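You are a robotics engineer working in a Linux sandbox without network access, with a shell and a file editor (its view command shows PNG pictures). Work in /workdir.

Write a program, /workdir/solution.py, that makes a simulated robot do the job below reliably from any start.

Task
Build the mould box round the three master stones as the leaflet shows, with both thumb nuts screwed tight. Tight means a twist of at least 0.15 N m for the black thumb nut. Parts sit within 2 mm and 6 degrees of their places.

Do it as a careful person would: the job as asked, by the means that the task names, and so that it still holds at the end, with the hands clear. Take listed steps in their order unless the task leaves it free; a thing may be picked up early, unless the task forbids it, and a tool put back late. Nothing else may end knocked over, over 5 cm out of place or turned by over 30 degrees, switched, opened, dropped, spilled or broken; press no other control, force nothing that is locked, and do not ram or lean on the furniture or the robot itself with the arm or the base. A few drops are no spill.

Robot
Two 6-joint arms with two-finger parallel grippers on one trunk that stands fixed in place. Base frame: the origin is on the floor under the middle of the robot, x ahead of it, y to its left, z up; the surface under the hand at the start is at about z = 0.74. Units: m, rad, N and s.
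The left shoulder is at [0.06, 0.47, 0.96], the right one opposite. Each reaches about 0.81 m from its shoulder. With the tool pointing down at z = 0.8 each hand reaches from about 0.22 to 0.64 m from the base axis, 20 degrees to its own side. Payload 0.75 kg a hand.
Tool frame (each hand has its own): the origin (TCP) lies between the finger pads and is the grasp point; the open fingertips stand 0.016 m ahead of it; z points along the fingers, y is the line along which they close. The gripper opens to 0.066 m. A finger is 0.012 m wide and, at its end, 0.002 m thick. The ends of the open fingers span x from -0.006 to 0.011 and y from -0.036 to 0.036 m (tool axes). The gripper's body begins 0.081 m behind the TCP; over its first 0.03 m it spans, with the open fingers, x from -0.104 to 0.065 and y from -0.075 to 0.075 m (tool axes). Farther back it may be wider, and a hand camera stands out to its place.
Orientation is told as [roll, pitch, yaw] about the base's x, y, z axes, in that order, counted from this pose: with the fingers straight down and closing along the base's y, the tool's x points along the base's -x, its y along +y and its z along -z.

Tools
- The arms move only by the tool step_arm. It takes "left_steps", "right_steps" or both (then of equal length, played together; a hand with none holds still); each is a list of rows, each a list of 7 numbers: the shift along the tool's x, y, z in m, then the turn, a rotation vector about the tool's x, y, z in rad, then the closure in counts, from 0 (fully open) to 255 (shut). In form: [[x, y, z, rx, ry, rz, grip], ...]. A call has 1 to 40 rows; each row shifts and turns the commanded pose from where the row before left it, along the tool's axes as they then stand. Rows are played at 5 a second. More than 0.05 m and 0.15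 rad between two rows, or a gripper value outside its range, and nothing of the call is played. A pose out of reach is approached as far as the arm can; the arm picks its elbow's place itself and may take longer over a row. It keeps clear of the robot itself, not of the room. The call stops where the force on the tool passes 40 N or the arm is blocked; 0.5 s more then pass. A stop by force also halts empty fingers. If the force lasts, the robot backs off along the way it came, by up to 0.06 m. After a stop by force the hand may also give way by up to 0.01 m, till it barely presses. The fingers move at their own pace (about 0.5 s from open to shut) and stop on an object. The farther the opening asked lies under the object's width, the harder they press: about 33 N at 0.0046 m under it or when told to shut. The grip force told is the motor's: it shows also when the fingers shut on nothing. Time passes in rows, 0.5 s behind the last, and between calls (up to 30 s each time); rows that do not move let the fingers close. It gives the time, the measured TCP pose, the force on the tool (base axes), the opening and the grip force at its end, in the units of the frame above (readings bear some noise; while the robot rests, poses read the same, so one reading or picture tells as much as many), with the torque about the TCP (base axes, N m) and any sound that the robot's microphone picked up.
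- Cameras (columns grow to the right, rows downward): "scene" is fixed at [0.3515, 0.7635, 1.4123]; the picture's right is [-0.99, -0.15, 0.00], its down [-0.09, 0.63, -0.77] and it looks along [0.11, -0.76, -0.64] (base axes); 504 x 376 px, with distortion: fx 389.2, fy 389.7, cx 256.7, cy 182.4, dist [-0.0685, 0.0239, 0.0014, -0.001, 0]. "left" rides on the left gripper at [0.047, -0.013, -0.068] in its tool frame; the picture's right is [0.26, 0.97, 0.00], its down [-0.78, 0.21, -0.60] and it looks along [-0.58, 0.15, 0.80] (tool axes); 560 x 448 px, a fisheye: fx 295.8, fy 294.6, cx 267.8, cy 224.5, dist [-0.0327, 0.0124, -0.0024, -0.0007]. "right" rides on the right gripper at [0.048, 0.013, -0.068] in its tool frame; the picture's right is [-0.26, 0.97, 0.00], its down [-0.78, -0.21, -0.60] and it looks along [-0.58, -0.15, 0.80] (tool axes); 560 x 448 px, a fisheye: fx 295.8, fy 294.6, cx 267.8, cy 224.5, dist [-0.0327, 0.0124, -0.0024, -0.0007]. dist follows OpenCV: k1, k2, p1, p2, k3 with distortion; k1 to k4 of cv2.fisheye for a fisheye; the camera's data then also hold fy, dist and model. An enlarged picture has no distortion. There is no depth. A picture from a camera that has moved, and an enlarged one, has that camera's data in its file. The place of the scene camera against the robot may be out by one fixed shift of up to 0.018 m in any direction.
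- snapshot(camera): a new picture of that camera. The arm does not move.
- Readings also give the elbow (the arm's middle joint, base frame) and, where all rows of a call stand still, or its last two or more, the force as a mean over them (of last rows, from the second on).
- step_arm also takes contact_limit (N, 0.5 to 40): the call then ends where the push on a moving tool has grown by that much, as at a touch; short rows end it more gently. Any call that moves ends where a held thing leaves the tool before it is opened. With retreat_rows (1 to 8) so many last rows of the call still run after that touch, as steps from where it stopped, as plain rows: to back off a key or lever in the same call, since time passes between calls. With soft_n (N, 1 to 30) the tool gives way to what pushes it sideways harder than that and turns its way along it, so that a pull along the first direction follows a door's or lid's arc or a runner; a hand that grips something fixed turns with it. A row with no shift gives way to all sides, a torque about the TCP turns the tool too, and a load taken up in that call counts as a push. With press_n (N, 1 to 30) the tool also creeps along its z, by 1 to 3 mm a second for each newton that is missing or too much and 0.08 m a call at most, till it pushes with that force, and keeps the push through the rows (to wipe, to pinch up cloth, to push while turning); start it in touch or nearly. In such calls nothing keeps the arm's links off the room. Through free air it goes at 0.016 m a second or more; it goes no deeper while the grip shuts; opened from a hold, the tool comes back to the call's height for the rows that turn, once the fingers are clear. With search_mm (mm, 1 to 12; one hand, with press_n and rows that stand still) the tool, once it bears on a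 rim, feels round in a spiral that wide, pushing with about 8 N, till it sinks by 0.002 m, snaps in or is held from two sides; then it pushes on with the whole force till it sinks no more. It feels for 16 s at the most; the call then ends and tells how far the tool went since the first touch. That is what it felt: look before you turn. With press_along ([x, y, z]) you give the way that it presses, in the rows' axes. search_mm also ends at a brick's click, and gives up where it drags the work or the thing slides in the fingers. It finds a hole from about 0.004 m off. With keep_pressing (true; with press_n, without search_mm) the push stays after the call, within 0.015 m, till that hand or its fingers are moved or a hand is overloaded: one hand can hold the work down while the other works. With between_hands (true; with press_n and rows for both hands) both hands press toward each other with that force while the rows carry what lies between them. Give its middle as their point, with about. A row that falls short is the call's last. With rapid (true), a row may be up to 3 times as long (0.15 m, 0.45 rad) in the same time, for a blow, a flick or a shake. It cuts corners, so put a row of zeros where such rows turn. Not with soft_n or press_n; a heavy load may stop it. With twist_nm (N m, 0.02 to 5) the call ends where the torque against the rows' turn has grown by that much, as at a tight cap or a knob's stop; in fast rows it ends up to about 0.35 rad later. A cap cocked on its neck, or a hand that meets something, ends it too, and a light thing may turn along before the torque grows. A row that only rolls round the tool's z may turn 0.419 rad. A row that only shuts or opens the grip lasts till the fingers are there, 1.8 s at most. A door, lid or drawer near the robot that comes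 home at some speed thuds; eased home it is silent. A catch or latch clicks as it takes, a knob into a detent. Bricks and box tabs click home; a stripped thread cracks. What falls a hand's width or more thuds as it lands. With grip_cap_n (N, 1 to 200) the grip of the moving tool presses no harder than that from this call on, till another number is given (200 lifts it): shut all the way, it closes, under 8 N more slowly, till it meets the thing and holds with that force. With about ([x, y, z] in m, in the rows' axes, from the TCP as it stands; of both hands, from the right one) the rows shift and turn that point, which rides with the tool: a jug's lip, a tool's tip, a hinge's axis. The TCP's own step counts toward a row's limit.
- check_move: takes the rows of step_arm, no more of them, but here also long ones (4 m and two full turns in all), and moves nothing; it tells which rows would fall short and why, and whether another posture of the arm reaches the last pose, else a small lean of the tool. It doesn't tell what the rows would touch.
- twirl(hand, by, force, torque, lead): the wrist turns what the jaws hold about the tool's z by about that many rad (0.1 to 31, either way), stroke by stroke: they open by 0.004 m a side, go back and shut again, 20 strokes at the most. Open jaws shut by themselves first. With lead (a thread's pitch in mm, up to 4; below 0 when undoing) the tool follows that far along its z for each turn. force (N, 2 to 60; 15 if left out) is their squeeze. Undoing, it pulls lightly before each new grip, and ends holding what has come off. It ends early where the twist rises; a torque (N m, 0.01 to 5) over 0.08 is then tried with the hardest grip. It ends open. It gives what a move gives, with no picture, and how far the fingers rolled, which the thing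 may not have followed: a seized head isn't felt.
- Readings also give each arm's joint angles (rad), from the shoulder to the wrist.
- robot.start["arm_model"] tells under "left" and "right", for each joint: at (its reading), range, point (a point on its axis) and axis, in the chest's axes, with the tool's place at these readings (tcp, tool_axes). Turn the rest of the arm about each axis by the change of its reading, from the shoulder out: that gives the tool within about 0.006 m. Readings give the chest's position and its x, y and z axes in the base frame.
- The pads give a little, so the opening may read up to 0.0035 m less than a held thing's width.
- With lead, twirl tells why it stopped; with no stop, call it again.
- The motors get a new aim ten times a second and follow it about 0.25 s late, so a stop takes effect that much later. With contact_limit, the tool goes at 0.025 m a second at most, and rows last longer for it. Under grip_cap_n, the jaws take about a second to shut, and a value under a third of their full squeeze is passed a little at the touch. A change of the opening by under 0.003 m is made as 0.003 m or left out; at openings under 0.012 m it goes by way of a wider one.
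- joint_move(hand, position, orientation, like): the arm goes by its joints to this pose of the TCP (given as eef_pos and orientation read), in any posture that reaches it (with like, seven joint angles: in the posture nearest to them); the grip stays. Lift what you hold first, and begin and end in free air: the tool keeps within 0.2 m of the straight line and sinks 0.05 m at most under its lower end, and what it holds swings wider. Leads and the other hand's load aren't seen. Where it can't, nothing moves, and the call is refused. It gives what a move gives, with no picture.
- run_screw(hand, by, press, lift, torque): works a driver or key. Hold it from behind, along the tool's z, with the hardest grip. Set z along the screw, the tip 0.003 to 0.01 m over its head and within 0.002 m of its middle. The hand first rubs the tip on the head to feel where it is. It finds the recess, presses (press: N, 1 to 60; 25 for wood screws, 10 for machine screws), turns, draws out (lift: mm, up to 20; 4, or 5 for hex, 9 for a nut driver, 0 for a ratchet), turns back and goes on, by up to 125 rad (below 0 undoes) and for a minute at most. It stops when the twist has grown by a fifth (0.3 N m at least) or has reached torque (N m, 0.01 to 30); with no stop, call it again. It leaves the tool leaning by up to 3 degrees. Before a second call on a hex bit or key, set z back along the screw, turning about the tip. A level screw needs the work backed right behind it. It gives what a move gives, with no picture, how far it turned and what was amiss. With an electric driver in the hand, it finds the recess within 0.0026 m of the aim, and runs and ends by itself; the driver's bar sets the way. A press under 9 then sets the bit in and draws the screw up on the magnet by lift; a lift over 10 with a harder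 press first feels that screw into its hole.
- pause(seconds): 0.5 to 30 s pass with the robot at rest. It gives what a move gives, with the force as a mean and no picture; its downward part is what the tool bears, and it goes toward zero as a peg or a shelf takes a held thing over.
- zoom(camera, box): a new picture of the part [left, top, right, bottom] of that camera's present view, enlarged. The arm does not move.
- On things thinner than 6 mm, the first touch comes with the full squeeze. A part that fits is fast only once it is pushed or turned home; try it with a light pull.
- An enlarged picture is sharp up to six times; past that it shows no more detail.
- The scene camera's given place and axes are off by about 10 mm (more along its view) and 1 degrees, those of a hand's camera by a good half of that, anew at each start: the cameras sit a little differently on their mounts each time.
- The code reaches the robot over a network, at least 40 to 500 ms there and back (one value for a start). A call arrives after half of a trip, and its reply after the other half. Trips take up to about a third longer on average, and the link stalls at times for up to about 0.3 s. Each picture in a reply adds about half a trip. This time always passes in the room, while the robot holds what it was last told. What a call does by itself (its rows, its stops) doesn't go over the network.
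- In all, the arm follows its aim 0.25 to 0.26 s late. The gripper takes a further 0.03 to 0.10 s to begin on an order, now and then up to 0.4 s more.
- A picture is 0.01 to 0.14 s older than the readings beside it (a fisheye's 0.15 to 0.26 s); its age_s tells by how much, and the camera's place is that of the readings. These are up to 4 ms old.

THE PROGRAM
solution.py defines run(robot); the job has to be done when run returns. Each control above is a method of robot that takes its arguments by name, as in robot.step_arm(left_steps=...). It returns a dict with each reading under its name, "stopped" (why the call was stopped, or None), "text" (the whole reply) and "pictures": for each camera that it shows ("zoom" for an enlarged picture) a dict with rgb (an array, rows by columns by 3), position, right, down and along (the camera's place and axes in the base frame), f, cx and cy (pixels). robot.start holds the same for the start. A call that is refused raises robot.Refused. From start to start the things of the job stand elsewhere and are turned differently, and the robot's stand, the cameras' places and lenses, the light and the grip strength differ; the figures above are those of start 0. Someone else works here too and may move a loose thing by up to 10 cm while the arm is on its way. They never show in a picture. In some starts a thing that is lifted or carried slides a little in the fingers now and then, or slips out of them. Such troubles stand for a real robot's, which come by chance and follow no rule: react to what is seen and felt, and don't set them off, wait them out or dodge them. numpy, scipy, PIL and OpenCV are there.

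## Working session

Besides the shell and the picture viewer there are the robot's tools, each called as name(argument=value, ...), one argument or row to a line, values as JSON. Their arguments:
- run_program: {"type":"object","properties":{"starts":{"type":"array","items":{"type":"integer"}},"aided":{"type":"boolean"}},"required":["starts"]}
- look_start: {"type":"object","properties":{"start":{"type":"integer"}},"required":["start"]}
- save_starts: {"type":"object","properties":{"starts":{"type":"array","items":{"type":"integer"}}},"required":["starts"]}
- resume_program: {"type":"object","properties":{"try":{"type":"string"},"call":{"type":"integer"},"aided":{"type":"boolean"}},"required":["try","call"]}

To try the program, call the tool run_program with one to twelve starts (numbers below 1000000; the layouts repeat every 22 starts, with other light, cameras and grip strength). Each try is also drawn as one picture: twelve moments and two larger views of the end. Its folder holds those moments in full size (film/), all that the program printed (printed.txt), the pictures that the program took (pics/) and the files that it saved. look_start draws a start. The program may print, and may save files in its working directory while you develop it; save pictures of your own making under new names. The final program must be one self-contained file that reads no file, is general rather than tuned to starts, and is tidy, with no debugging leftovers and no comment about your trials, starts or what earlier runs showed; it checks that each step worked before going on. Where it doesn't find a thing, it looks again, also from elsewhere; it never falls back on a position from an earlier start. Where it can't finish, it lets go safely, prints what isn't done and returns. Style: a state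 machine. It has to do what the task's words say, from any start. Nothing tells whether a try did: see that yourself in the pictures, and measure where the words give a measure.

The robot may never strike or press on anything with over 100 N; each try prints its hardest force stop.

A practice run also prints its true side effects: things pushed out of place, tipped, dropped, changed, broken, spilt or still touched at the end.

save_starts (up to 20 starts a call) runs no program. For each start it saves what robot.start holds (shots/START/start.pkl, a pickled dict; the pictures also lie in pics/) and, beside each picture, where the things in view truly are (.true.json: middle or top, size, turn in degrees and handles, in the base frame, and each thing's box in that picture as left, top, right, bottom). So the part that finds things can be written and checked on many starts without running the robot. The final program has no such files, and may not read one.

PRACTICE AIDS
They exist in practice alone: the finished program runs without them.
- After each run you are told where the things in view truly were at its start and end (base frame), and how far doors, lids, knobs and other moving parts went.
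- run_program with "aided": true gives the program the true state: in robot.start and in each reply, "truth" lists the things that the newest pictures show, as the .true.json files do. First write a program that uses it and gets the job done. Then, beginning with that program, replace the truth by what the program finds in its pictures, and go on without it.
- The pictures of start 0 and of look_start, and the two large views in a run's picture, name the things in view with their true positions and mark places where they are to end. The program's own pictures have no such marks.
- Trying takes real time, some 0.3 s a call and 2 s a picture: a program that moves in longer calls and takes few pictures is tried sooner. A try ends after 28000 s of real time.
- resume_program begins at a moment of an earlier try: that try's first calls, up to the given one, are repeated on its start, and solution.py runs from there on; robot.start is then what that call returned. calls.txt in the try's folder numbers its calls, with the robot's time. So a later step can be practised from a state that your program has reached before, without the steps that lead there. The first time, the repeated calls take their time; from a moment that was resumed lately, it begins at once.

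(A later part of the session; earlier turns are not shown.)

```bash
cd /workdir; cat src/e_parts.py src/i_rig.py src/d_kin.py
```

```text
# ---------------------------------------------------------------- the kit

BASE_TOP, BASE_HEIGHT, BOARD_HEIGHT = 0.764, 15 * MM, 9 * MM
BASE_HALF = np.array([80, 160]) * MM
BOARD_LOW, BOARD_HIGH = np.array([-170.2, -400]) * MM, np.array([129.8, 400]) * MM
GROOVE_X, GROOVE_DEPTH = 56.2 * MM, 5 * MM
RECESSES = {"oval": (42.5 * MM, 27.4 * MM, 82.2 * MM), "round": (28 * MM, 28 * MM, 0.0),
            "small": (33.2 * MM, 22.3 * MM, -82 * MM)}
RECESS_DEPTH = 5 * MM
STUD_Y, STUD_TOP, NUT_TRAVEL = 134.5 * MM, 57 * MM, 6 * MM
NOTCHES = np.array([-123.2, -41.05, 41.05, 123.2]) * MM
RACK_HEIGHT = 11.4 * MM
LONG_RACKS = [(-20.3 * MM, y * MM) for y in (205.3, 250.4)]
CROSS_RACKS = [(40.2 * MM, y * MM) for y in (-205.5, -252.8, -300.2, -347.5)]


def base_shape():
    shape = Shape()
    shape.block(np.r_[-BASE_HALF, -BASE_HEIGHT], np.r_[BASE_HALF, 0], SLATE)
    for sign in (1, -1):
        x0, x1, y = sign * GROOVE_X - 3.55 * MM, sign * GROOVE_X + 3.55 * MM, 140.6 * MM
        shape.line([[x0, -y, 0], [x1, -y, 0], [x1, y, 0], [x0, y, 0]], closed=True, hollow=1)
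        shape.round([(3 * MM, 3 * MM, 0), (3 * MM, 3 * MM, STUD_TOP)], UNKNOWN, (0, sign * STUD_Y), outlined=False)
    for a, b, y in RECESSES.values():
        shape.line(ring(a, b, 0, 96, (0, y)), closed=True, hollow=1)
    return shape


def board_shape():
    shape = Shape()
    shape.block(np.r_[BOARD_LOW, -BASE_HEIGHT - BOARD_HEIGHT], np.r_[BOARD_HIGH, -BASE_HEIGHT], WOOD)
    for racks, apart in ((LONG_RACKS, 85.8 * MM), (CROSS_RACKS, 35.2 * MM)):
        for x, y in racks:
            for dx in (-apart, apart):
                for dy in (-6.2 * MM, 6.2 * MM):
                    middle = np.array([x + dx, y + dy, 5.7 * MM - BASE_HEIGHT])
                    half = np.array([8, 2.5, 5.7]) * MM
                    shape.box(middle - half, middle + half, WOOD)
    shape.block(np.array([-5.5, 321, -15]) * MM, np.array([104.5, 349, 4]) * MM, WOOD)
    return shape


def wall_shape(notches, width, depth, material, up, half):
    """A wall about its middle, its length along x, with notches in its top (up 1) or bottom (up -1)."""
    shape = Shape()
    x, y, z = half
    profile = [(-x, -z), (x, -z), (x, z)]
    for n in notches[::-1]:
        profile += [(n + width / 2, z), (n + width / 2, z - depth), (n - width / 2, z - depth), (n - width / 2, z)]
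    profile.append((-x, z))
    for face in (-y, y):
        shape.line([[a, face, b * up] for a, b in profile], closed=True)
    for a, b in profile:
        shape.line([[a, -y, b * up], [a, y, b * up]])
    shape.box([-x, -y, -z * up], [x, y, (z - depth) * up], material)
    cuts = np.r_[-x, np.add.outer(notches, [-width / 2, width / 2]).ravel(), x]
    for a, b in cuts.reshape(-1, 2):
        shape.box([a, -y, (z - depth - MM) * up], [b, y, z * up], material)
    return shape


def stone_shape(half):
    shape = Shape()
    a, b, h = half
    shape.round([(a - inset * MM, b - inset * MM, z * MM) for inset, z in
                 ((1, -9), (0, -7.5), (0, 3.7), (0.25, 5.7), (0.8, 7.4), (1.7, 8.6), (2.7, 9))], STONE)
    shape.line(ring(4.75 * MM, 4.75 * MM, h - 0.3 * MM, 32), closed=True, hollow=1)
    return shape


def cone_shape(_):
    shape = Shape()
    for rings in (((3.7, -19), (4.3, -18.3), (4.3, -5)), ((6, -6.3), (9.4, 8.3), (9.4, 18.4), (8.8, 19))):
        shape.round([(r * MM, r * MM, z * MM) for r, z in rings], ORANGE)
    return shape


def nut_shape(_):
    shape = Shape()
    shape.round([(r * MM, r * MM, z * MM) for r, z in ((14.1, -8), (15, -7.1), (15, 7.1), (14.1, 8))], BLACK)
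    for z in (-8, 8):
        shape.line(ring(3.35 * MM, 3.35 * MM, z * MM, 24), closed=True, hollow=1)
    return shape


def rim_shape(half):
    shape = Shape()
    shape.box(-half, half, SLATE)
    return shape


FULL_OPENING, FINGERTIP = 66 * MM, np.array([3.6, 0, 13]) * MM
LEANS = (-35, -25, -12, 0, 10, 20, 30, 38, 45, 50, 55)


def holds(x, z, cost=0.0, leans=LEANS, askew=0):
    """Tool poses, with their costs, that have the fingertips at x and z on a part; askew, one finger comes closer."""
    place, roll = np.array([x, 3.4 * askew, z]) * MM, about_x(-8 * askew * DEG)
    return [(pose(place, roll @ about_y(-lean * DEG) @ TOOL_DOWN) @ pose(-FINGERTIP), cost + min(((lean - 10) / 45) ** 2, 1.2))
            for lean in leans]


def wall_holds(offsets, z, best):
    return [hold for x in sorted({*offsets, *(-x for x in offsets)}) for hold in holds(x, z, ((x - best) / 40) ** 2)]


class Kind:
    """What parts of one sort share: size, shape, the turns that leave them alike, and the ways to hold them."""

    def __init__(self, name, half, mass, shape, ways, spare=7):
        self.name, self.half, self.mass = name, np.array(half) * MM, mass
        self.shape = shape(self.half)
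        self.material = self.shape.solids[0].material
        self.round = half[0] == half[1]
        self.turns = np.array([pose(rotation=about_z(a * DEG)) for a in range(0, 360, 10 if self.round else 180)])
        self.holds, self.hold_costs = map(np.array, zip(*ways))
        self.width = 2 * self.half[1]
        self.opening = min(self.width + 2 * spare * MM, FULL_OPENING)


BASE_SHAPE, BOARD_SHAPE = base_shape(), board_shape()
STONE_HOLDS = holds(0, 4.5) + holds(0, 3, 4, askew=1) + holds(0, 3, 4, askew=-1)
OVAL = Kind("oval stone", (41.7, 26.7, 9), 0.13, stone_shape, STONE_HOLDS)
ROUND = Kind("round stone", (27.25, 27.25, 9), 0.09, stone_shape, STONE_HOLDS)
SMALL = Kind("small stone", (32.3, 21.4, 9), 0.08, stone_shape, STONE_HOLDS)
CONE = Kind("cone", (9.5, 9.5, 19), 0.01, cone_shape, holds(0, 10, leans=(*LEANS, *range(70, 161, 15), *range(-140, -49, 18))))
NUT = Kind("thumb nut", (15, 15, 8), 0.02, nut_shape, holds(0, 0))
LONG = Kind("long wall", (140, 3, 25), 0.1, partial(wall_shape, NOTCHES, 7 * MM, 22 * MM, WHITE, 1),
            wall_holds((0, 20, 60, 72, 85, 100), 11, 0))
CROSS = Kind("cross wall", (75, 3, 22.5), 0.05, partial(wall_shape, GROOVE_X * np.array([-1, 1]), 7.6 * MM, 23.5 * MM, TEAL, -1),
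             wall_holds((0, 12, 24, 32, 40), 9, -20), 6)
STONES, WALLS = (OVAL, ROUND, SMALL), (LONG, CROSS)
KINDS = (*STONES, CONE, *WALLS, NUT)

# The strip between the base's near edge and its near groove, by which the base can be drawn along.
RIM = Kind("base's rim", (70, 10.1, 2.5), 0, rim_shape,
           [hold for x in (0, 30, -30, 60, -60) for hold in holds(x, 0.8, (x / 40) ** 2, (-12, 0, 12))], 2.2)
RIM_PLACE = pose([RIM.half[1] - BASE_HALF[0], 0, -RIM.half[2]], about_z(np.pi / 2))


def attitudes(kind):
    """The ways in which a part of this kind comes to rest on a flat top, each with its odds."""
    def headings(R, step, period, odds):
        return [(about_z(angle * DEG) @ R, odds) for angle in range(0, period, step)]

    if kind is CONE:
        return [(np.eye(3), 1), (about_y(np.pi), 0.8)] + headings(about_y(79 * DEG), 20, 360, 0.92)
    if kind is NUT:
        return [(np.eye(3), 1)] + headings(about_y(90 * DEG), 30, 180, 0.75)
    if kind in WALLS:
        return headings(about_x(90 * DEG), 6, 360, 1) + headings(np.eye(3), 6, 180, 1)
    return headings(np.eye(3), 180 if kind.round else 18, 180, 1)


def room_shapes():
    """Where the leaflet stands behind the board, and the wall at the table's end."""
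    leaflet, wall = Shape(), Shape()
    leaflet.box([0, -0.29, 0], [0.2, 0.32, 0.31], UNKNOWN)
    wall.box([-0.8, -0.8, -0.1], [0.6, -0.63, 0.8], UNKNOWN)
    return [Thing(leaflet, pose([0.165, 0, TABLE_Z - BASE_TOP], about_y(27 * DEG))), Thing(wall, pose())]


def trunk():
    """The part of the robot's body that a hand can meet."""
    shape = Shape()
    shape.box([-0.1, -0.6, 0.5], [0.18, 0.6, 0.842], UNKNOWN)
    return Thing(shape, pose())


ROOM, TRUNK = room_shapes(), trunk()


def finger_shape(sign):
    """One finger in the tool's frame, with the tip of its pad on the plane y = 0."""
    shape, scale = Shape(), np.array([1, sign, 1]) * MM
    tip = np.array([[-1.3, 0, 16], [8.5, 0, 16], [8.5, 2, 16], [-1.3, 2, 16]]) * scale
    waist = np.array([[-15.7, 3.9, -25], [20, 6.2, -25], [16.3, 20.7, -25], [-15.7, 20.7, -25]]) * scale
    neck = np.array([[x, y, -42] for x in (-23, 20) for y in (5.5, 25.5)]) * scale
    root = np.array([[x, y, z] for z, xs in ((-37, (-22, 19)), (-45, (-26, 27.5)), (-52, (-27, 29.5)), (-60, (-22, 25)),
                                             (-75, (-20, 20))) for x in xs for y in (5.5, 27.5)]) * scale
    shape.solids = [Solid(np.vstack([tip, waist]), FINGER), Solid(np.vstack([waist, neck]), UNKNOWN), Solid(root, UNKNOWN)]
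    shape.line(tip, closed=True)
    for ends in zip(tip, waist):
        shape.line(ends)
    return shape


FINGERS = {sign: finger_shape(sign) for sign in (1, -1)}


def fingers(tool, width):
    return [Thing(shape, tool @ pose([0, sign * width / 2, 0])) for sign, shape in FINGERS.items()]

# ---------------------------------------------------------------- the robot as a whole


class Setback(Exception):
    """A step didn't work out, and the job has to be looked at afresh."""


class Stop(Setback):
    """The robot has ended a move by itself."""


class Rig:
    """Both arms and their cameras."""

    def __init__(self, robot):
        self.robot = robot
        links = {side: Linkage(robot.start, side) for side in SIDES}
        self.calibration = Calibration(links)
        self.arms = [Arm(robot.start, side, links[side], self.calibration) for side in SIDES]

    def other(self, arm):
        return self.arms[arm is self.arms[0]]

    def free_arms(self):
        return [arm for arm in self.arms if not arm.part]

    def take(self, reply):
        for arm in self.arms:
            arm.take(reply)
        return reply

    def play(self, arm, rows, **options):
        for first in range(0, len(rows), 40):
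            reply = self.take(self.robot.step_arm(**{arm.side + "_steps": rows[first:first + 40]}, **options))
            if reply["stopped"]:
                log("STOPPED", reply["stopped"][:70])  #D
                self.sync(arm)
                raise Stop(f"the {arm.side} arm was stopped")

    def follow(self, arm, path, free=True, **options):
        """Moves through joint readings; a free move also teaches the play of the joints."""
        if np.isnan(path).any():
            raise Setback(f"the {arm.side} arm can't reach there")
        start = arm.q
        rows, way = arm.rows_through(path)
        self.play(arm, rows, **options)
        if free:
            arm.learn(start, path[-1], way)

    def line(self, arm, *goals, free=True, pace=12 * MM):
        """Moves the tool in straight lines through poses."""
        tools, start = [], arm.tool
        for goal in goals:
            twist = between(start, goal)
            count = int(max(norm(twist[:3]) / pace, norm(twist[3:]) / 0.08)) + 1
            tools += [nudged(start, twist * (i + 1) / count) for i in range(count)]
            start = goal
        self.follow(arm, arm.joints_for(np.array(tools)), free)

    def set_fingers(self, arm, opening, **options):
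        arm.opening = float(opening)
        self.play(arm, arm.rows(arm.aim) + arm.rows(arm.aim), **options)

    def sync(self, arm):
        """Makes the commanded pose known by a move by joints to where the arm stands."""
        T = arm.command(arm.q, 0)
        angles = Rotation.from_matrix(T[:3, :3] @ TOOL_DOWN).as_euler("xyz")
        try:
            self.take(self.robot.joint_move(hand=arm.side, position=T[:3, 3].tolist(), orientation=angles.tolist()))
            arm.aim = T
        except self.robot.Refused as refusal:
            log("SYNC REFUSED", refusal)  #D
            if norm(between(arm.aim, T)[:3]) > 15 * MM:
                arm.aim = T

    def picture(self, arm, box=None):
        """The view of a hand's camera, or an enlarged part of it."""
        if box is None:
            view = View(self.robot.snapshot(camera=arm.side)["pictures"][arm.side])
        else:
            view = View(self.robot.zoom(camera=arm.side, box=[int(b) for b in box])["pictures"]["zoom"])
        arm.take_pose(view.told @ inv(arm.nominal_mount))
        view.cam = arm.camera()
        return view

    def correct(self, arm, view, things, hiders, seen_at, slack, least):
        """Corrects the calibration by where things show; seen_at(state) is where their frame would seem to be."""
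        calibration, eye = self.calibration, view.cam[:3, 3]
        frame = seen_at(calibration.x)
        anchor = shifted(frame, eye - frame[:3, 3])
        offset = inv(frame) @ anchor
        cov = calibration.doubt(lambda x: between(anchor, seen_at(x) @ offset), arm.side)
        fit = fit_edges(view, things, [], hiders, eye, cov * 1.5 + slack, spacing=4.0)
        fit.taken = fit.count >= 40 and fit.score > least
        if fit.taken:
            found = nudged(anchor, fit.twist)
            info = np.linalg.inv(np.linalg.inv(fit.info + np.eye(6)) + slack)
            calibration.update(lambda x: between(found, seen_at(x) @ offset), arm.side, info)
        view.cam = arm.camera()
        return fit

    def locate(self, arm, view, things, hiders):
        """Corrects the calibration by a picture of things that are one with the base."""
        view.cam = expected = arm.camera()
        return self.correct(arm, view, things, hiders, lambda x: expected @ inv(arm.camera(x)) @ self.calibration.base(x),
                            spread(0.1, 0.03), 0.35)

    def align_fingers(self, arm, view):
        """Corrects the camera's mount by where the fingers show."""
        view.cam = expected = arm.camera()
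        fit = self.correct(arm, view, fingers(arm.tool, arm.width), [],
                           lambda x: expected @ inv(self.calibration.mount(arm.side, arm.nominal_mount, x)), spread(0.6, 0.25), 0.5)
        arm.finger_fits += fit.taken
        log("fingers", arm.side, fit)  #D

# ---------------------------------------------------------------- the arms' geometry

SIDES = ("left", "right")
USED_JOINTS = [0, 1, 3, 4, 5, 6]


class Linkage:
    """Waist, shoulder, elbow and a three-joint wrist; every angle counts about +z or +y when upright."""

    def __init__(self, start, side):
        model = start["arm_model"][side]
        points = np.array(model["point"], float)[USED_JOINTS]
        axes = np.array(model["axis"], float)[USED_JOINTS]
        self.signs = np.array([1.0, 1, 1, 1, 1, 1])
        self.signs[[0, 3, 5]] = np.sign(axes[0, 2])
        self.limits = np.sort(np.array(model["range"], float)[USED_JOINTS] * self.signs[:, None], axis=1)
        self.shoulder = points[1] + np.round(start["chest position"], 3)
        at = np.array(model["at"], float)[USED_JOINTS] * self.signs
        self.upper = (about_z(at[0]) @ about_y(at[1])).T @ (points[2] - points[1]) * [1, 0, 1]
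        self.forearm = norm(points[4] - points[2])
        self.hand = norm(np.array(model["tcp"]) - points[4])

    def frames(self, q):
        """Tool pose, and a point on each joint's axis with that axis."""
        waist = about_z(q[0])
        fore = waist @ about_y(q[1] + q[2])
        rolled = fore @ about_z(q[3])
        R = rolled @ about_y(q[4]) @ about_z(q[5])
        elbow = self.shoulder + waist @ about_y(q[1]) @ self.upper
        wrist = elbow + fore[:, 2] * self.forearm
        points = np.array([self.shoulder, self.shoulder, elbow, wrist, wrist, wrist])
        axes = np.array([Z, waist[:, 1], waist[:, 1], fore[:, 2], rolled[:, 1], R[:, 2]])
        return pose(wrist + R[:, 2] * self.hand, R), points, axes

    def forward(self, q):
        return self.frames(q)[0]

    def jacobian(self, q):
        T, points, axes = self.frames(q)
        return np.vstack([np.cross(axes, T[:3, 3] - points).T, axes.T])

    def inverse(self, T):
        """Joint angles, elbow up, for one pose or an array of them; NaN where the wrist can't get there."""
        reach = T[..., :3, 3] - T[..., :3, 2] * self.hand - self.shoulder
        upper, level = norm(self.upper), np.hypot(reach[..., 0], reach[..., 1])
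        cosine = (level ** 2 + reach[..., 2] ** 2 - upper ** 2 - self.forearm ** 2) / (2 * upper * self.forearm)
        cosine = np.where(np.abs(cosine) < 1, cosine, np.nan)
        bend, crank = np.arccos(cosine), np.arctan2(self.upper[0], self.upper[2])
        lead = np.arctan2(self.forearm * np.sin(bend), upper + self.forearm * cosine)
        q0 = np.arctan2(reach[..., 1], reach[..., 0])
        q1 = np.arctan2(level, reach[..., 2]) - lead - crank
        q2 = bend + crank
        W = about_y(-q1 - q2) @ about_z(-q0) @ T[..., :3, :3]
        return np.stack([q0, q1, q2, np.arctan2(W[..., 1, 2], W[..., 0, 2]), np.arccos(np.clip(W[..., 2, 2], -1, 1)),
                         np.arctan2(W[..., 2, 1], -W[..., 2, 0])], -1)

    def bend(self, q):
        """How far the arm is from full stretch."""
        return q[..., 2] - np.arctan2(self.upper[0], self.upper[2])

    def strain(self, q):
        """What it costs to work at these joint angles; infinite out of reach or close to a limit."""
        room = np.minimum(q - self.limits[:, 0], self.limits[:, 1] - q).min(-1)
        cost = 2 * ramp(room, 0.15, 0.035) + 2 * ramp(self.bend(q), 0.9, 0.4) + ramp(q[..., 4], 0.6, 0.25) + 0.05 * q[..., 5] ** 2
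        return np.where(np.isnan(cost), np.inf, cost)

    def weight_torque(self, q, load):
        """Rough torque of the arm's own weight and its load on each joint."""
        T, points, axes = self.frames(q)
        masses = [(1, 0.8, 0.3 * points[1] + 0.7 * points[2]), (2, 0.7, 0.35 * points[2] + 0.65 * points[4]),
                  (4, 0.8, T[:3, 3] - 0.12 * T[:3, 2]), (4, 2 * load, T[:3, 3])]
        torque = np.zeros(6)
        for last, mass, centre in masses:
            torque[:last + 1] += (axes * np.cross(centre - points, -9.81 * mass * Z)).sum(1)[:last + 1]
        return torque


def read_pose(reply, side):
    R = Rotation.from_euler("xyz", reply[side + "_orientation"]).as_matrix() @ TOOL_DOWN
    return pose(reply[side + "_eef_pos"], R)
```

```bash
cd /workdir; cat src/k_bench.py src/g_arm.py src/j_space.py
```

```text
# ---------------------------------------------------------------- what is known of the bench


class Seat:
    """Where a part belongs on the base, and the heights over that place at which it meets a rim."""

    def __init__(self, kind, name, place, rims, yaw=0.0):
        self.kind, self.name, self.rims = kind, name, np.array(rims) * MM
        self.local = pose(place, about_z(yaw))


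def all_seats():
    """The seats, step by step in the leaflet's order."""
    ends = ("left", "right")
    return [[Seat(kind, kind.name, [0, y, 4 * MM], [5]) for kind, (_, _, y) in zip(STONES, RECESSES.values())],
            [Seat(CONE, f"cone of the {name} stone", [0, y, 18.7 * MM], [13.3]) for name, (_, _, y) in RECESSES.items()],
            [Seat(LONG, f"{name} long wall", [x, 0, 20 * MM], [5], np.pi / 2)
             for name, x in (("far", GROOVE_X), ("near", -GROOVE_X))],
            [Seat(CROSS, f"cross wall {i + 1}", [0, y, 22.5 * MM], [45, 22.5]) for i, y in enumerate(NOTCHES[::-1])],
            [Seat(NUT, f"{name} thumb nut", [0, y, 59 * MM], [6]) for name, y in zip(ends, (STUD_Y, -STUD_Y))]]


class Part:
    """A part of the kit: its pose, unless it is lost or held, and the seat that it is in."""

    def __init__(self, kind):
        self.kind, self.shape = kind, kind.shape
        self.T = self.seat = self.local = None
        self.sureness, self.tries, self.turned, self.tight = 0.0, 0, 0.0, False


def alike(kind, T, reference):
    """Of the poses in which a part looks as it does at T, the one nearest to the reference."""
    if kind is NUT and T[:3, 2] @ reference[:3, 2] < 0:
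        T = T @ pose(rotation=about_x(np.pi))
    M = T[:3, :3].T @ reference[:3, :3]
    angle = np.arctan2(M[1, 0] - M[0, 1], M[0, 0] + M[1, 1])
    return T @ pose(rotation=about_z(angle if kind.round else np.pi * np.round(angle / np.pi)))


def misfit(kind, T, goal):
    """How far the foot of a part at T is to the side of where it belongs, and the least and most that it is above."""
    a, b, h = kind.half
    foot = np.array([[0, 0, -h]]) if kind is CONE else ring(a, b, -h, 8)
    off = apply(T, foot) - apply(alike(kind, goal, T), foot)
    return float(np.hypot(*off[:, :2].T).max()), float(off[:, 2].min()), float(off[:, 2].max())


def refine(views, thing, hiders, pivot, cov):
    """Fits one thing's pose to pictures in turn; gives the pose and the share of its edges that showed."""
    T, scores = thing.T, []
    for view in views:
        fit = fit_edges(view, [Thing(thing.shape, T)], [], hiders, pivot, cov, spacing=3.0)
        keep(view, fit)  #D
        if fit.count >= 20:
            scores.append(fit.score)
        if fit.count >= 20 and fit.score > 0.25:
            T = nudged(pose(pivot), fit.twist) @ pose(-pivot) @ T
            pivot = pivot + fit.twist[:3]
            cov = np.linalg.inv(np.linalg.inv(cov) + fit.info / 4)
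    return T, float(np.mean(scores)) if scores else 0.0


# Points over the work area, in the board's frame, by which the search keeps track of what it has seen.
CELLS = np.array(list(product(np.arange(-0.19, 0.16, 0.038), np.arange(-0.54, 0.55, 0.04), [2 * MM])))


class Bench:
    """The base, the board and the parts, as the cameras have shown them."""

    def __init__(self, rig):
        self.rig, self.board, self.astray = rig, None, False
        self.steps = all_seats()
        self.parts = [Part(seat.kind) for step in self.steps for seat in step]
        self.unseen, self.focus = np.ones(len(CELLS), bool), None

    @property
    def base(self):
        return self.rig.calibration.base()

    def of_kind(self, kind):
        return [part for part in self.parts if part.kind is kind]

    def occupant(self, seat):
        return next((part for part in self.parts if part.seat is seat), None)

    def is_free(self, seat, comer):
        """Whether a seat is empty, with no loose part but the comer lying in the way."""
        loose = [part for part in self.parts if part.T is not None and not part.seat and part is not comer]
        return not self.occupant(seat) and gaps(load_balls(seat.kind, self.seat_pose(seat)), loose).min() > 0

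    def open_step(self):
        """The seats of the first step that isn't done."""
        return next((step for step in self.steps if not all(map(self.occupant, step))), [])

    def take_as_seated(self, part):
        """Counts a part as seated if it was seen in a free seat of the open step; tells whether it was."""
        for seat in self.open_step():
            if seat.kind is part.kind and not self.occupant(seat) and tilt_of(alike(part.kind, part.T, self.base)) < 15 * DEG:
                aside, low, high = misfit(part.kind, part.T, self.seat_pose(seat))
                if aside < 30 * MM:  #D
                    log("VERIFY", seat.name, np.array([aside, low, high]) * 1e3, tilt_of(part.T) / DEG)  #D
                if aside < 2.5 * MM and high < 2.5 * MM:
                    part.seat, part.local, part.tries = seat, inv(self.base) @ part.T, 0
                    return True
        return False

    def missing(self):
        return [part for part in self.parts if part.T is None and all(arm.part is not part for arm in self.rig.arms)]

    def lose(self, part, near):
        """Notes that a part isn't where it was, so that the search starts afresh round that place."""
        part.T = part.seat = None
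        self.unseen[:], self.focus = True, apply(inv(self.board), near)

    def next_cell(self):
        """The likeliest place for a missing part that hasn't been looked at."""
        cost = 3 * np.linalg.norm(CELLS[:, :2] - np.clip(CELLS[:, :2], BOARD_LOW, BOARD_HIGH), axis=1)
        if self.focus is not None:
            cost += np.linalg.norm(CELLS - self.focus, axis=1)
        else:
            cost -= 0.01 * (self.unseen & (np.linalg.norm(CELLS[:, None] - CELLS, axis=2) < 0.08)).sum(1)
        index = np.where(self.unseen, cost, np.inf).argmin()
        self.unseen[index] = False
        return apply(self.board, CELLS[index])

    def lay_out(self):
        """Takes the board to lie square under the base, with the walls in their racks."""
        self.board = self.base
        for kind, racks in ((LONG, LONG_RACKS), (CROSS, CROSS_RACKS)):
            for part, place in zip(self.of_kind(kind), racks):
                part.T = self.board @ pose([*place, kind.half[2] - BASE_HEIGHT])

    def slabs(self):
        return [Thing(BOARD_SHAPE, self.board), Thing(BASE_SHAPE, self.base)]

    def things(self, without=()):
        """Everything on the table whose place is known."""
        if self.board is None:
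            return []
        for part in self.parts:
            if part.seat:
                part.T = self.base @ part.local
        room = [Thing(thing.shape, self.board @ thing.T) for thing in ROOM] + [TRUNK]
        return self.slabs() + room + [part for part in self.parts if part.T is not None and part not in without]

    def hand_things(self):
        """The fingers of both hands, and what they hold."""
        held = [Thing(arm.part.shape, arm.tool @ arm.grip) for arm in self.rig.arms if arm.part]
        return held + [finger for arm in self.rig.arms for finger in fingers(arm.tool, arm.width)]

    def stones_under(self, seat):
        """The seated stone that a cone's seat is in, if any."""
        return [part for part in self.parts if seat.kind is CONE and part.kind in STONES
                and part.seat and abs(part.local[1, 3] - seat.local[1, 3]) < 0.02]

    def seat_pose(self, seat):
        """Where a seat truly is, going by the parts that form it."""
        local = seat.local.copy()
        for stone in self.stones_under(seat):
            local[:2, 3] = stone.local[:2, 3]
        walls = [part.local for part in self.of_kind(LONG) if part.seat]
        if seat.kind is CROSS and walls:
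            local[:2, 3] += np.clip(np.mean([apply(wall, [0, 0, 0.015])[:2] for wall in walls], 0), -MM, MM)
        return self.base @ local

    def locate(self, arm, view, whole_kit=False):
        """Corrects the calibration by the base and what sits in it; tells whether the base showed."""
        things = self.things()
        anchors = things[1:2] + [part for part in self.parts if part.seat and part.kind is not NUT]
        if whole_kit:
            anchors += things[:1] + [part for part in self.parts if part.kind in WALLS]
        fit = self.rig.locate(arm, view, anchors, [t for t in things if t not in anchors] + self.hand_things())
        log("locate", fit, self.rig.calibration.x[:3] * 1e3)  #D
        keep(view, fit)  #D
        self.astray = not fit.taken and (self.astray or fit.count >= 150 and fit.score < 0.23)
        if whole_kit:
            self.lay_out()
        return fit.taken

    def colours(self, arm, view, without):
        other = self.rig.other(arm)
        scene = self.things(without) + self.hand_things()
        return Colours(view, scene, self.board, limb_balls(other.link, other.q, other.width)), scene

    def scan(self, arm, view, kinds):
        """Brings the loose parts of these kinds up to date with a picture; gives those that it showed."""
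        held = [each.part for each in self.rig.arms]
        loose = [part for part in self.parts if part.kind in kinds and not part.seat and part not in held
                 and (part.T is None or part.kind not in WALLS)]
        colours, scene = self.colours(arm, view, loose)
        for part in loose:
            if part.T is not None:
                _, mean, share = colours.backing(part.kind, part.T)
                if share > 0.6 and mean < -0.3:
                    self.lose(part, part.T[:3, 3])
        if kinds == KINDS:
            self.unseen &= ~colours.in_plain_view(apply(self.board, CELLS))
        shown = []
        for kind, T, sureness in find_parts(colours, {part.kind for part in loose}, scene, self.slabs()) if loose else ():
            log("found", kind.name, T, sureness)  #D
            rivals = [part for part in loose if part.T is not None and part not in shown
                      and part.kind.material == kind.material and norm(part.T[:3, 3] - T[:3, 3]) < 0.02]
            if any(part.sureness > sureness and part.kind is not kind for part in rivals):
                continue
            free = [part for part in loose if part.kind is kind and part not in shown]
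            part = min(free, key=lambda p: (p not in rivals, p.T is not None, p.sureness), default=None)
            if part is None or part.T is not None and part.sureness > sureness * (1.3 if part in rivals else 1):
                continue
            for rival in rivals:
                rival.T = None
            part.T, part.sureness = T, sureness
            shown.append(part)
        return shown

# ---------------------------------------------------------------- moving an arm

ROW_SHIFT, ROW_TURN = 0.045, 0.14


class Arm:
    """One arm: what it last read, where it is told to be, the play of its joints and what it holds."""

    def __init__(self, start, side, link, calibration):
        self.side, self.link, self.calibration = side, link, calibration
        self.sign = 1 if side == "left" else -1
        self.read = read_pose(start, side)
        self.take(start)
        self.aim, self.opening = self.read, FULL_OPENING
        self.nominal_mount = inv(self.read) @ View(start["pictures"][side]).told
        self.extra_sag, self.extra_drag, self.sag_doubt = np.zeros(6), np.zeros(6), np.full(6, 3e-3 ** 2)
        self.part = self.grip = None
        self.parked, self.finger_fits = False, 0

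    def take(self, reply):
        self.width = reply[self.side + "_width"]
        self.torque = np.array(reply[self.side + "_ft_torque"])
        self.q = np.array(reply[self.side + "_joint angles"])[USED_JOINTS] * self.link.signs
        self.take_pose(read_pose(reply, self.side))

    def take_pose(self, read):
        change = between(self.read, read)
        self.calibration.moved(self.side, norm(change[:3]) + 0.1 * norm(change[3:]))
        self.read, fine = read, self.link.inverse(read)
        if np.abs(fine - self.q).max() < 0.03:
            self.q = fine

    @property
    def tool(self):
        return self.calibration.tool(self.side, self.q, self.read)

    def camera(self, x=None):
        calibration = self.calibration
        return calibration.tool(self.side, self.q, self.read, x) @ calibration.mount(self.side, self.nominal_mount, x)

    def joints_for(self, T):
        return self.calibration.joints_for(self.side, T)

    def pose_at(self, q):
        return self.calibration.tool(self.side, q, self.link.forward(q))

    def play(self, q):
        """How far each joint sags from its command, and how far friction holds it back."""
        torque = self.link.weight_torque(q, self.part.kind.mass if self.part else 0)
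        sag = np.array([0, 3.5, 4, 0.4, -1.3, 0]) + np.array([0, 2.7, 1, 10, 7, 0]) * torque
        drag = np.array([3, 12, 3.5, 3.7, 4.5, 2.7]) + np.array([0, 1.1, 1.2, 3, 7, 0]) * np.abs(torque)
        return sag * 1e-3 + self.extra_sag, np.maximum(drag * 1e-3 + self.extra_drag, 1e-3)

    def learn(self, start, goal, way):
        """Corrects sag and friction by where a free move came to rest."""
        miss = np.clip(self.q - goal, -0.012, 0.012)
        self.sag_doubt = np.minimum(self.sag_doubt + 0.6e-3 ** 2 + norm(goal - start) * 3e-3 ** 2, 3e-3 ** 2)
        gain = np.abs(way) * self.sag_doubt / (self.sag_doubt + 3e-3 ** 2)
        self.extra_sag = np.clip(self.extra_sag + gain * miss, -0.015, 0.015)
        self.extra_drag = np.clip(self.extra_drag - 0.15 * way * miss, -0.008, 0.012)
        self.sag_doubt *= 1 - gain

    def command(self, q, way):
        """The pose to ask for, so that joints which move in the given ways come to rest at q."""
        sag, drag = self.play(q)
        return self.link.forward(q - sag + drag * way)

    def rows(self, T):
        """As many rows as it takes to get the commanded pose to T."""
        start, twist, rows = self.aim, between(self.aim, T), []
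        count = int(max(norm(twist[:3]) / ROW_SHIFT, norm(twist[3:]) / ROW_TURN)) + 1
        for i in range(count):
            aim = nudged(start, twist * (i + 1) / count)
            step, self.aim = inv(self.aim) @ aim, aim
            rows.append([*step[:3, 3].tolist(), *rotvec(step[:3, :3]).tolist(), 255 * (1 - self.opening / FULL_OPENING)])
        return rows

    def rows_through(self, path):
        """Rows through the joint readings of a path, with the play taken up beforehand and let out after."""
        ways = np.clip(np.diff(np.vstack([self.q, path]), axis=0) / 0.0007, -1, 1)
        rows = self.rows(self.command(self.q, 0.8 * ways[0]))
        for q, way in zip(path, ways):
            rows += self.rows(self.command(q, way))
        return rows + self.rows(self.aim) + self.rows(self.command(path[-1], 0)), ways[-1]

# ---------------------------------------------------------------- room to move


def finger_balls():
    """Balls (x, y, z, radius) that fill the finger on the +y side, its tip's pad on the plane y = 0."""
    profile = np.array([[-70, -21, 21, 5.5, 27], [-55, -27, 29, 5.5, 26], [-35, -21, 20, 5, 23],
                        [-20, -14, 18.6, 3.5, 16.5], [0, -6.6, 12.7, 1.5, 7.5], [16, -1.3, 8.5, 0, 2.4]])
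    balls = []
    for z in (14.7, 11, 6, 0, -7, -15, -24, -34, -45, -56, -68):
        low, high, inner, outer = (np.interp(z, profile[:, 0], column) for column in profile[:, 1:].T)
        radius = (outer - inner) / 2
        balls += [(x, inner + radius, z, radius) for x in np.linspace(low + radius, high - radius, 3)]
    return np.array(balls) * MM


FINGER_BALLS = finger_balls()
BODY_BALLS = np.array([(x, y, -93, 18) for x in (-22, 4) for y in (-60, -36, -12, 12, 36, 60)]
                      + [(48, y, -86, 19) for y in (-14, 0, 14)] + [(25, 0, -105, 22)]
                      + [(x, y, -117, 22) for x in (-55, -95) for y in (-20, 20)]
                      + [(0, 0, z, 40) for z in (-135, -165, -200)]) * MM


def hand_balls(opening):
    finger = FINGER_BALLS + [0, opening / 2, 0, 0]
    return np.vstack([finger, finger * [1, -1, 1, 1], BODY_BALLS])


def load_balls(kind, grip):
    """Small balls along the outside of a part that sits at `grip` in the tool's frame."""
    a, b, h = kind.half
    if kind in WALLS:
        points = np.vstack([polyline([[-a, 0, z], [a, 0, z]], pitch=10 * MM)[0] for z in (b - h, h - b)])
    else:
        points = np.vstack([ring(a - 3 * MM, b - 3 * MM, z, 12) for z in (3 * MM - h, h - 3 * MM)])
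    return np.c_[apply(grip, points), np.full(len(points), 3 * MM)]


def carry(tools, balls):
    """The balls as they lie for each of the tool poses."""
    centres = balls[:, :3] @ np.swapaxes(tools[..., :3, :3], -1, -2) + tools[..., None, :3, 3]
    return np.concatenate([centres, np.broadcast_to(balls[:, 3:], centres.shape[:-1] + (1,))], -1)


def gaps(balls, things, far=0.02):
    """How far each ball is from the table and the things, up to `far`."""
    flat = balls.reshape(-1, 4)
    gap = np.minimum(flat[:, 2] - flat[:, 3] - TABLE_Z, far)
    low, high = (flat[:, :3] + sign * (flat[:, 3:] + far) for sign in (-1, 1))
    for thing in things:
        corners = apply(thing.T, thing.shape.corners)
        near = np.flatnonzero(low[:, 2] < corners[:, 2].max())
        near = near[(low[near] < corners.max(0)).all(1) & (high[near] > corners.min(0)).all(1)]
        if len(near):
            local, radius = apply(inv(thing.T), flat[near, :3]), flat[near, 3]
            for solid in thing.shape.solids:
                close = np.flatnonzero((np.abs(local - solid.middle) - solid.half).max(1) < radius + far)
                gap[near[close]] = np.minimum(gap[near[close]], solid.distance(local[close]) - radius[close])
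    return gap.reshape(balls.shape[:-1])


def limb_balls(link, q, opening):
    """Balls that fill a whole arm and its hand."""
    T, joints, _ = link.frames(q)
    bones = np.vstack([np.linspace(joints[1], joints[2], 5), np.linspace(joints[2], joints[4], 6)])
    return np.vstack([np.c_[bones, np.full(len(bones), 0.045)], carry(T, hand_balls(opening))])


def ball_gap(some, others):
    distance = np.linalg.norm(some[:, None, :3] - others[:, :3], axis=2)
    return float((distance - some[:, 3:] - others[:, 3]).min())
```

```bash
cd /workdir; cat dev/L.sh dev/drift.py; grep -n "draw\|SETBACK\|leg \|NO WAY\|costs" runs/030_start28/log.txt | cut -c1-230 | head -100
```

```text
#!/bin/bash
# L.sh run_start from to  : condensed log
awk -F'|' -v a=${2:-0} -v b=${3:-99999} '$1+0>=a && $1+0<=b' /workdir/runs/$1/log.txt | grep -vE "${4:- (found|locate|fingers|costs) }" | cut -c1-190
import sys,re,glob,pickle
for d in sorted(glob.glob('/workdir/runs/%s_*'%sys.argv[1]),key=lambda s:int(s.split('start')[1])):
    out=[];last=None;b0=None;phase=None
    for l in open(d+'/log.txt'):
        m=re.search(r'base \[(\S+) (\S+)\] (\S+) est',l)
        if m:
            last=[float(v) for v in m.groups()]; b0=b0 or last
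        p=None
        m=re.search(r' leg \w+ (\w+ \w+|cone)',l)
        if m: p='stone' if 'stone' in m.group(1) else m.group(1).split()[0]
        if ' stroke ' in l: p='screw%d'%len(out)
        if 'draw_base' in l: p='draw'
        if p and p!=phase:
            phase=p
            if last: out.append('%s(%d,%d,%d)'%(p[:5],last[0]-b0[0],last[1]-b0[1],(last[2]-b0[2]+90)%180-90))
    f=open(d+'/replies.pkl','rb'); ff=0
    while True:
        try: c,n,kw,r=pickle.load(f)
        except EOFError: break
        ff=max(ff,r.get('left_finger_force',0),r.get('right_finger_force',0))
    print(d.split('_')[1],'ff',ff,' '.join(out),'end(%d,%d,%d)'%(last[0]-b0[0],last[1]-b0[1],(last[2]-b0[2]+90)%180-90))
38:37|66 costs oval stone [[17.7]]
39:37|66 costs round stone [[4.2]]
40:37|66 costs small stone [[4.5]]
42:37|66 leg right oval stone <596.7 -439.5 757.5 tilt0/83 yaw-1> to None <1.3 -5.3 16.3 tilt167/38 yaw179> 17.70
59:54|92 costs oval stone [[10.4]]
60:54|92 costs round stone [[4.2]]
61:54|92 costs small stone [[4.5]]
63:54|92 leg left oval stone <440.5 -0.4 760.2 tilt0/-123 yaw-120> to None <-1.1 0.0 17.9 tilt160/0 yaw180> 10.38
82:74|134 costs oval stone [[5.4]]
83:74|134 costs round stone [[4.2]]
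84:74|134 costs small stone [[4.5]]
86:74|134 leg left oval stone <439.0 315.9 756.8 tilt0/-69 yaw29> to oval stone <-6.6 0.0 16.2 tilt135/0 yaw180> 5.44
117:97|166 costs round stone [[4.2]]
118:97|166 costs small stone [[4.5]]
120:97|166 leg right small stone <395.2 -82.4 755.5 tilt19/-174 yaw157> to small stone <-5.2 0.0 17.0 tilt142/0 yaw180> 4.52
154:127|219 costs round stone [[4.2]]
156:127|219 leg right round stone <458.6 -404.5 757.8 tilt0/71 yaw-50> to round stone <-3.4 0.0 17.6 tilt150/0 yaw180> 4.16
188:153|254 == draw_base real 270
189:153|254 draw right <-69.9 -29.2 11.8 tilt168/90 yaw-90> 0.87 [-20.7 2.7 0.0]
195:164|271 drawn [-14.9 0.2 0.1 0.1 -0.4 -0.7] 20.50
201:169|277 costs cone [[4.0 4.3 4.3] [4.0 4.9 6.6] [4.6 5.3 7.4]]
203:169|277 leg left cone <630.0 331.9 757.2 tilt79/90 yaw46> to cone of the round stone <-6.6 0.0 21.7 tilt135/0 yaw180> 5.29
237:200|332 costs cone [[4.1 4.3 4.3] [4.1 5.0 6.6] [4.7 0.0 3.7]]
239:200|332 leg right cone <447.2 107.6 767.9 tilt0/85 yaw60> to cone of the small stone <-5.2 0.0 22.5 tilt142/0 yaw180> 4.33
281:235|392 costs cone [[4.8 3.8 0.0] [4.0 5.0 6.6] [4.7 0.0 3.7]]
283:235|392 leg left cone <547.5 249.7 767.7 tilt0/151 yaw-60> to cone of the oval stone <-3.4 0.0 23.1 tilt150/0 yaw180> 4.04
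325:270|449 costs long wall [[13.4 5.0] [13.6 5.1]]
327:270|449 leg left long wall <552.0 207.4 774.0 tilt0/0 yaw-0> to near long wall <-25.2 0.0 23.5 tilt142/0 yaw180> 13.61
445:362|610 SETBACK the long wall doesn't go in
553:445|753 SETBACK the long wall doesn't go in
567:463|800 costs long wall [[13.5 5.0] [14.1 5.2]]
569:463|800 leg left long wall <551.7 162.3 774.0 tilt0/0 yaw-0> to near long wall <-25.2 0.0 23.5 tilt142/0 yaw180> 13.46
685:553|956 SETBACK the long wall doesn't go in
792:635|1097 SETBACK the long wall doesn't go in
804:651|1137 costs long wall [[14.2 5.3] [14.1 5.3]]
806:651|1137 leg left long wall <553.0 207.6 776.4 tilt1/167 yaw-0> to near long wall <-25.2 0.0 23.5 tilt142/0 yaw180> 14.05
922:740|1291 SETBACK the long wall doesn't go in
987:789|1375 costs long wall [[1000.0 5.3] [8.9 0.0]]
989:789|1375 leg right long wall <500.0 -47.4 784.4 tilt0/168 yaw88> to far long wall <-67.6 0.0 22.1 tilt130/0 yaw180> 8.92
1050:839|1467 costs long wall [[14.7 5.4] [0.0 9.0]]
1052:839|1467 leg left long wall <553.1 162.7 779.8 tilt1/162 yaw-0> to near long wall <-26.6 0.0 22.7 tilt135/0 yaw180> 5.43
1172:935|1638 SETBACK the long wall doesn't go in
1276:1014|1774 SETBACK the long wall doesn't go in
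1279:1018|1784 SETBACK the left arm finds no free way
1290:1031|1814 costs long wall [[16.1 5.5] [0.0 9.8]]
1292:1031|1814 leg left long wall <554.2 161.1 779.5 tilt1/146 yaw-1> to near long wall <-26.6 0.0 22.7 tilt135/0 yaw180> 5.49
1408:1122|1972 SETBACK the long wall doesn't go in
1514:1203|2112 SETBACK the long wall doesn't go in
1517:1207|2122 SETBACK the left arm finds no free way
1528:1220|2152 costs long wall [[16.6 6.7] [0.0 9.8]]
1530:1220|2152 leg left long wall <553.9 162.9 777.6 tilt1/155 yaw-0> to near long wall <-25.2 0.0 23.5 tilt142/0 yaw180> 6.66
1645:1309|2305 SETBACK the long wall doesn't go in
1754:1390|2444 costs cross wall <3544.1 3540.2 3536.9 tilt0/45 yaw46>
1756:1390|2444 leg right cross wall <609.9 -248.8 771.5 tilt0/0 yaw-0> to cross wall 2 <-17.2 0.0 21.5 tilt142/0 yaw180> 15.21
1817:1435|2513 costs cross wall <5980.3 3540.3 3536.9 tilt0/32 yaw89>
1819:1435|2513 leg left cross wall <563.8 -14.2 786.3 tilt0/59 yaw-1> to cross wall 1 <-18.6 0.0 20.7 tilt135/0 yaw180> 9.56
1882:1482|2589 costs cross wall <14801.3 3541.7 3538.4 tilt0/14 yaw90>
1884:1482|2589 leg right cross wall <609.7 -296.1 771.5 tilt0/0 yaw-0> to cross wall 2 <-18.6 0.0 20.7 tilt135/0 yaw180> 6.93
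1946:1528|2663 costs cross wall <1000000.0 6461.3 3538.0 tilt0/0 yaw90>
1948:1528|2663 leg right cross wall <609.4 -343.5 771.5 tilt0/0 yaw-0> to cross wall 3 <-25.1 0.0 22.4 tilt160/0 yaw180> 3.71
1956:1537|2683 SETBACK the right arm was stopped
1962:1542|2690 costs cross wall <1000000.0 6348.9 3933.3 tilt0/0 yaw90>
1964:1542|2690 leg right cross wall <609.4 -343.0 770.0 tilt0/176 yaw-0> to cross wall 3 <-13.1 0.0 22.4 tilt160/0 yaw180> 3.98
2013:1576|2737 costs cross wall <1000000.0 6426.0 3759.8 tilt90/0 yaw90>
2015:1576|2737 leg right cross wall <609.1 -390.8 771.5 tilt0/0 yaw-0> to cross wall 4 <-22.7 0.0 22.4 tilt170/0 yaw180> 3.53
2072:1617|2796 costs thumb nut [[4.0 3.7] [5.2 7.6]]
2074:1617|2796 leg left thumb nut <714.5 307.0 753.1 tilt23/-1 yaw-12> to left thumb nut <-8.6 0.0 10.4 tilt125/0 yaw180> 5.23
2124:1661|2860 costs thumb nut [[3.7]]
2126:1661|2860 leg right thumb nut <411.8 42.6 756.7 tilt0/113 yaw50> to right thumb nut <-1.1 0.0 13.4 tilt160/0 yaw180> 3.72
```

```bash
cd /workdir; python dev/drift.py 030; cat dev/hooks.py
```

```text
start23 ff 34.0 cone(-2,0,0) long(-2,-1,0) cross(-1,-3,0) thumb(-1,-4,0) screw(0,-5,0) screw(0,-6,0) end(-5,-3,-2)
start25 ff 30.0 cone(-2,0,-1) long(-2,0,-1) cross(-1,-4,-1) thumb(2,-5,-1) screw(2,-5,-2) screw(0,-7,-2) end(0,-6,-2)
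start27 ff 34.1 cone(-3,0,0) long(-2,0,0) cross(-1,-1,0) thumb(-1,-3,0) screw(2,-5,-1) screw(-1,-4,-2) end(1,-4,-2)
start28 ff 30.9 draw(-3,-1,-1) cone(-3,-1,-1) long(-17,-2,-1) cross(-7,-11,-1) thumb(-6,-9,-2) screw(-6,-10,-2) end(-6,-10,-2)
start30 ff 21.8 cone(-1,-1,0) stone(1,-3,0) cone(1,-3,0) long(1,-3,0) cross(0,-2,0) thumb(1,0,0) screw(5,-4,-1) screw(4,-4,-1) end(1,-8,-1)
start34 ff 33.8 cone(-2,-1,0) long(-2,-1,0) cross(-1,-6,0) thumb(-1,-6,0) screw(0,-8,0) screw(-1,-10,1) end(-2,-7,0)
start36 ff 32.7 cone(-3,-2,0) long(-3,-2,0) cross(-2,-4,0) thumb(-2,-4,0) screw(-2,-3,0) screw(-3,-4,0) end(-2,-4,-1)
start37 ff 33.9 cone(-3,-1,0) long(-3,-2,0) cross(-1,-6,0) thumb(-1,-6,0) screw(-1,-7,0) screw(0,-9,0) end(-4,-6,-2)
start38 ff 31.9 draw(-4,-2,0) cone(-4,-2,0) long(-17,1,-1) cross(-16,-3,-1) thumb(-16,-3,-1) screw(-15,-4,-2) screw(-15,-5,-2) screw(-9,-29,-4) end(-9,-29,-4)
start39 ff 21.9 draw(-2,0,0) cone(-2,0,0) long(-13,1,1) cross(-11,-1,1) end(-11,-1,1)
start40 ff 33.8 draw(-2,-1,0) cone(-2,-1,0) long(-15,2,-1) cross(-16,3,-1) thumb(-16,3,-1) screw(-17,3,-1) screw(-16,3,-1) end(-21,1,1)
start41 ff 27.9 cone(-2,-1,0) stone(-3,-1,0) cone(-3,-1,0) long(-3,-1,0) cross(-1,-2,0) thumb(-1,-1,-1) screw(-2,-1,-1) screw(-2,0,-1) end(-3,3,0)

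# ---- development hooks
import os, pickle, time, io, traceback
UNITS = np.array([1e3]*3+[180/np.pi]*3)
BUDGET=5400
class OverBudget(Exception): pass
class Dev:
    call=0; t=0.0; n=0; out=None; on=True; t0=time.time(); truth=None
def _fmt(a):
    if isinstance(a,Fit): return 'fit(n%d s%.2f %s%s)'%(a.count,a.score,_fmt(a.twist*UNITS),'' if getattr(a,'taken',True) else ' REJECTED')
    if isinstance(a,np.ndarray) and a.shape==(4,4):
        return '<%.1f %.1f %.1f tilt%.0f/%.0f yaw%.0f>'%(*(a[:3,3]*1e3),tilt_of(a)/DEG,heading(a[:3,2])/DEG,heading(a[:3,0])/DEG)
    if isinstance(a,np.ndarray): return '['+' '.join('%.1f'%v if np.ndim(v)==0 else _fmt(v) for v in a)+']'
    if isinstance(a,(float,np.floating)): return '%.2f'%a
    return str(a)
def log(*a):
    line='%d|%.0f %s'%(Dev.call,Dev.t,' '.join(map(_fmt,a)))
    if Dev.out: Dev.out.write(line+'\n'); Dev.out.flush()
    else: print(line)
def keep(view,fit):
    if not Dev.on: return
    im=np.clip(view.rgb,0,255).astype(np.uint8).copy()
    if fit.edges is not None and fit.count:
        for p,s in zip(fit.edges.pixels,fit.support):
            cv2.circle(im,tuple(int(round(16*v)) for v in p),12,(0,255,0) if s>0.4 else (255,255,0) if s>0.15 else (255,0,0),-1,cv2.LINE_AA,4)
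    Dev.n+=1
    cv2.imwrite('ov/%04d_%03d.jpg'%(Dev.call,Dev.n%1000),im[...,::-1],[cv2.IMWRITE_JPEG_QUALITY,88])
TRUE_NAMES={'oval stone':'oval master stone','round stone':'round master stone','small stone':'small master stone','cone':'orange sprue cone','thumb nut':'black thumb nut','long wall':'long white wall','cross wall':'teal cross wall'}
def truth(bench,kind,T):
    if not Dev.truth or T is None: return
    base=[x for x in Dev.truth if 'base' in x['name']]; own=[x for x in Dev.truth if x['name']==TRUE_NAMES[kind.name]]
    if not base or not own: return
    B=pose([*base[0]['centre'][:2],BASE_TOP],about_z(wrap(base[0]['yaw']*DEG,np.pi/2))); L=inv(bench.base)@T
    x=min(own,key=lambda x:norm(apply(inv(B),x['centre'])-L[:3,3])); c=apply(inv(B),x['centre'])
    log('   TRUE',c*1e3,'est-true',(L[:3,3]-c)*1e3,'foot/top',(np.array(x['foot_top_z'])-BASE_TOP)*1e3,'tilt',x['tilt'],'base',B[:2,3]*1e3,base[0]['yaw'],'est',bench.base[:2,3]*1e3,heading(bench.base[:3,0])/DEG)
def _shared():
    return {k:v for k,v in globals().items() if isinstance(v,(Kind,Shape)) or isinstance(v,type) and v.__module__==Kind.__module__} | {v.name+'.shape':v.shape for v in globals().values() if isinstance(v,Kind)}
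class _P(pickle.Pickler):
    def persistent_id(s,o): return 'robot' if isinstance(o,Counter) else s.names.get(id(o))
class _U(pickle.Unpickler):
    def persistent_load(s,k): return s.robot if k=='robot' else s.objs[k]
def checkpoint(job,state):
    log('==',state.__name__,'real %.0f'%(time.time()-Dev.t0))
    if not Dev.on: return
    with open('ck/%04d_%s.pkl'%(Dev.call,state.__name__),'wb') as f:
        p=_P(f); p.names={id(v):k for k,v in _shared().items()}; p.dump((job,state.__name__))
def restore(path,robot):
    u=_U(open(path,'rb')); u.robot=robot; u.objs=_shared(); return u.load()
class Counter:
    def __init__(s,robot): s.robot=robot; s.start=robot.start; s.Refused=robot.Refused; s.f=open('replies.pkl','wb')
    def __getattr__(s,name):
        def call(**kw):
            Dev.call+=1
            if time.time()-Dev.t0>BUDGET: log('BUDGET'); raise OverBudget()
            r=getattr(s.robot,name)(**kw); Dev.t=r.get('t',Dev.t); Dev.truth=r.get('truth') or Dev.truth
            pickle.dump((Dev.call,name,kw,{**r,'pictures':{k:{a:b for a,b in v.items() if a!='rgb'} for k,v in r.get('pictures',{}).items()}}),s.f); s.f.flush()
            return r
        return call
def run(robot):
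    for d in('ov','ck'): os.makedirs(d,exist_ok=True)
    Dev.out=open('log.txt','w'); robot=Counter(robot)
    if RESUME:
        Dev.call=int(os.path.basename(RESUME)[:4]); job,state=restore(RESUME,robot)
    else: job,state=Job(robot),'find_base'
    try:
        if 'experiment' in globals(): experiment(job,state)
        else: job.run(getattr(job,state))
    except Exception: log(traceback.format_exc()); print(traceback.format_exc()[-900:])
    print('calls',Dev.call,'t',Dev.t,'real %.0f'%(time.time()-Dev.t0),'seated',sum(p.seat is not None for p in job.bench.parts),'setbacks',job.setbacks)
```

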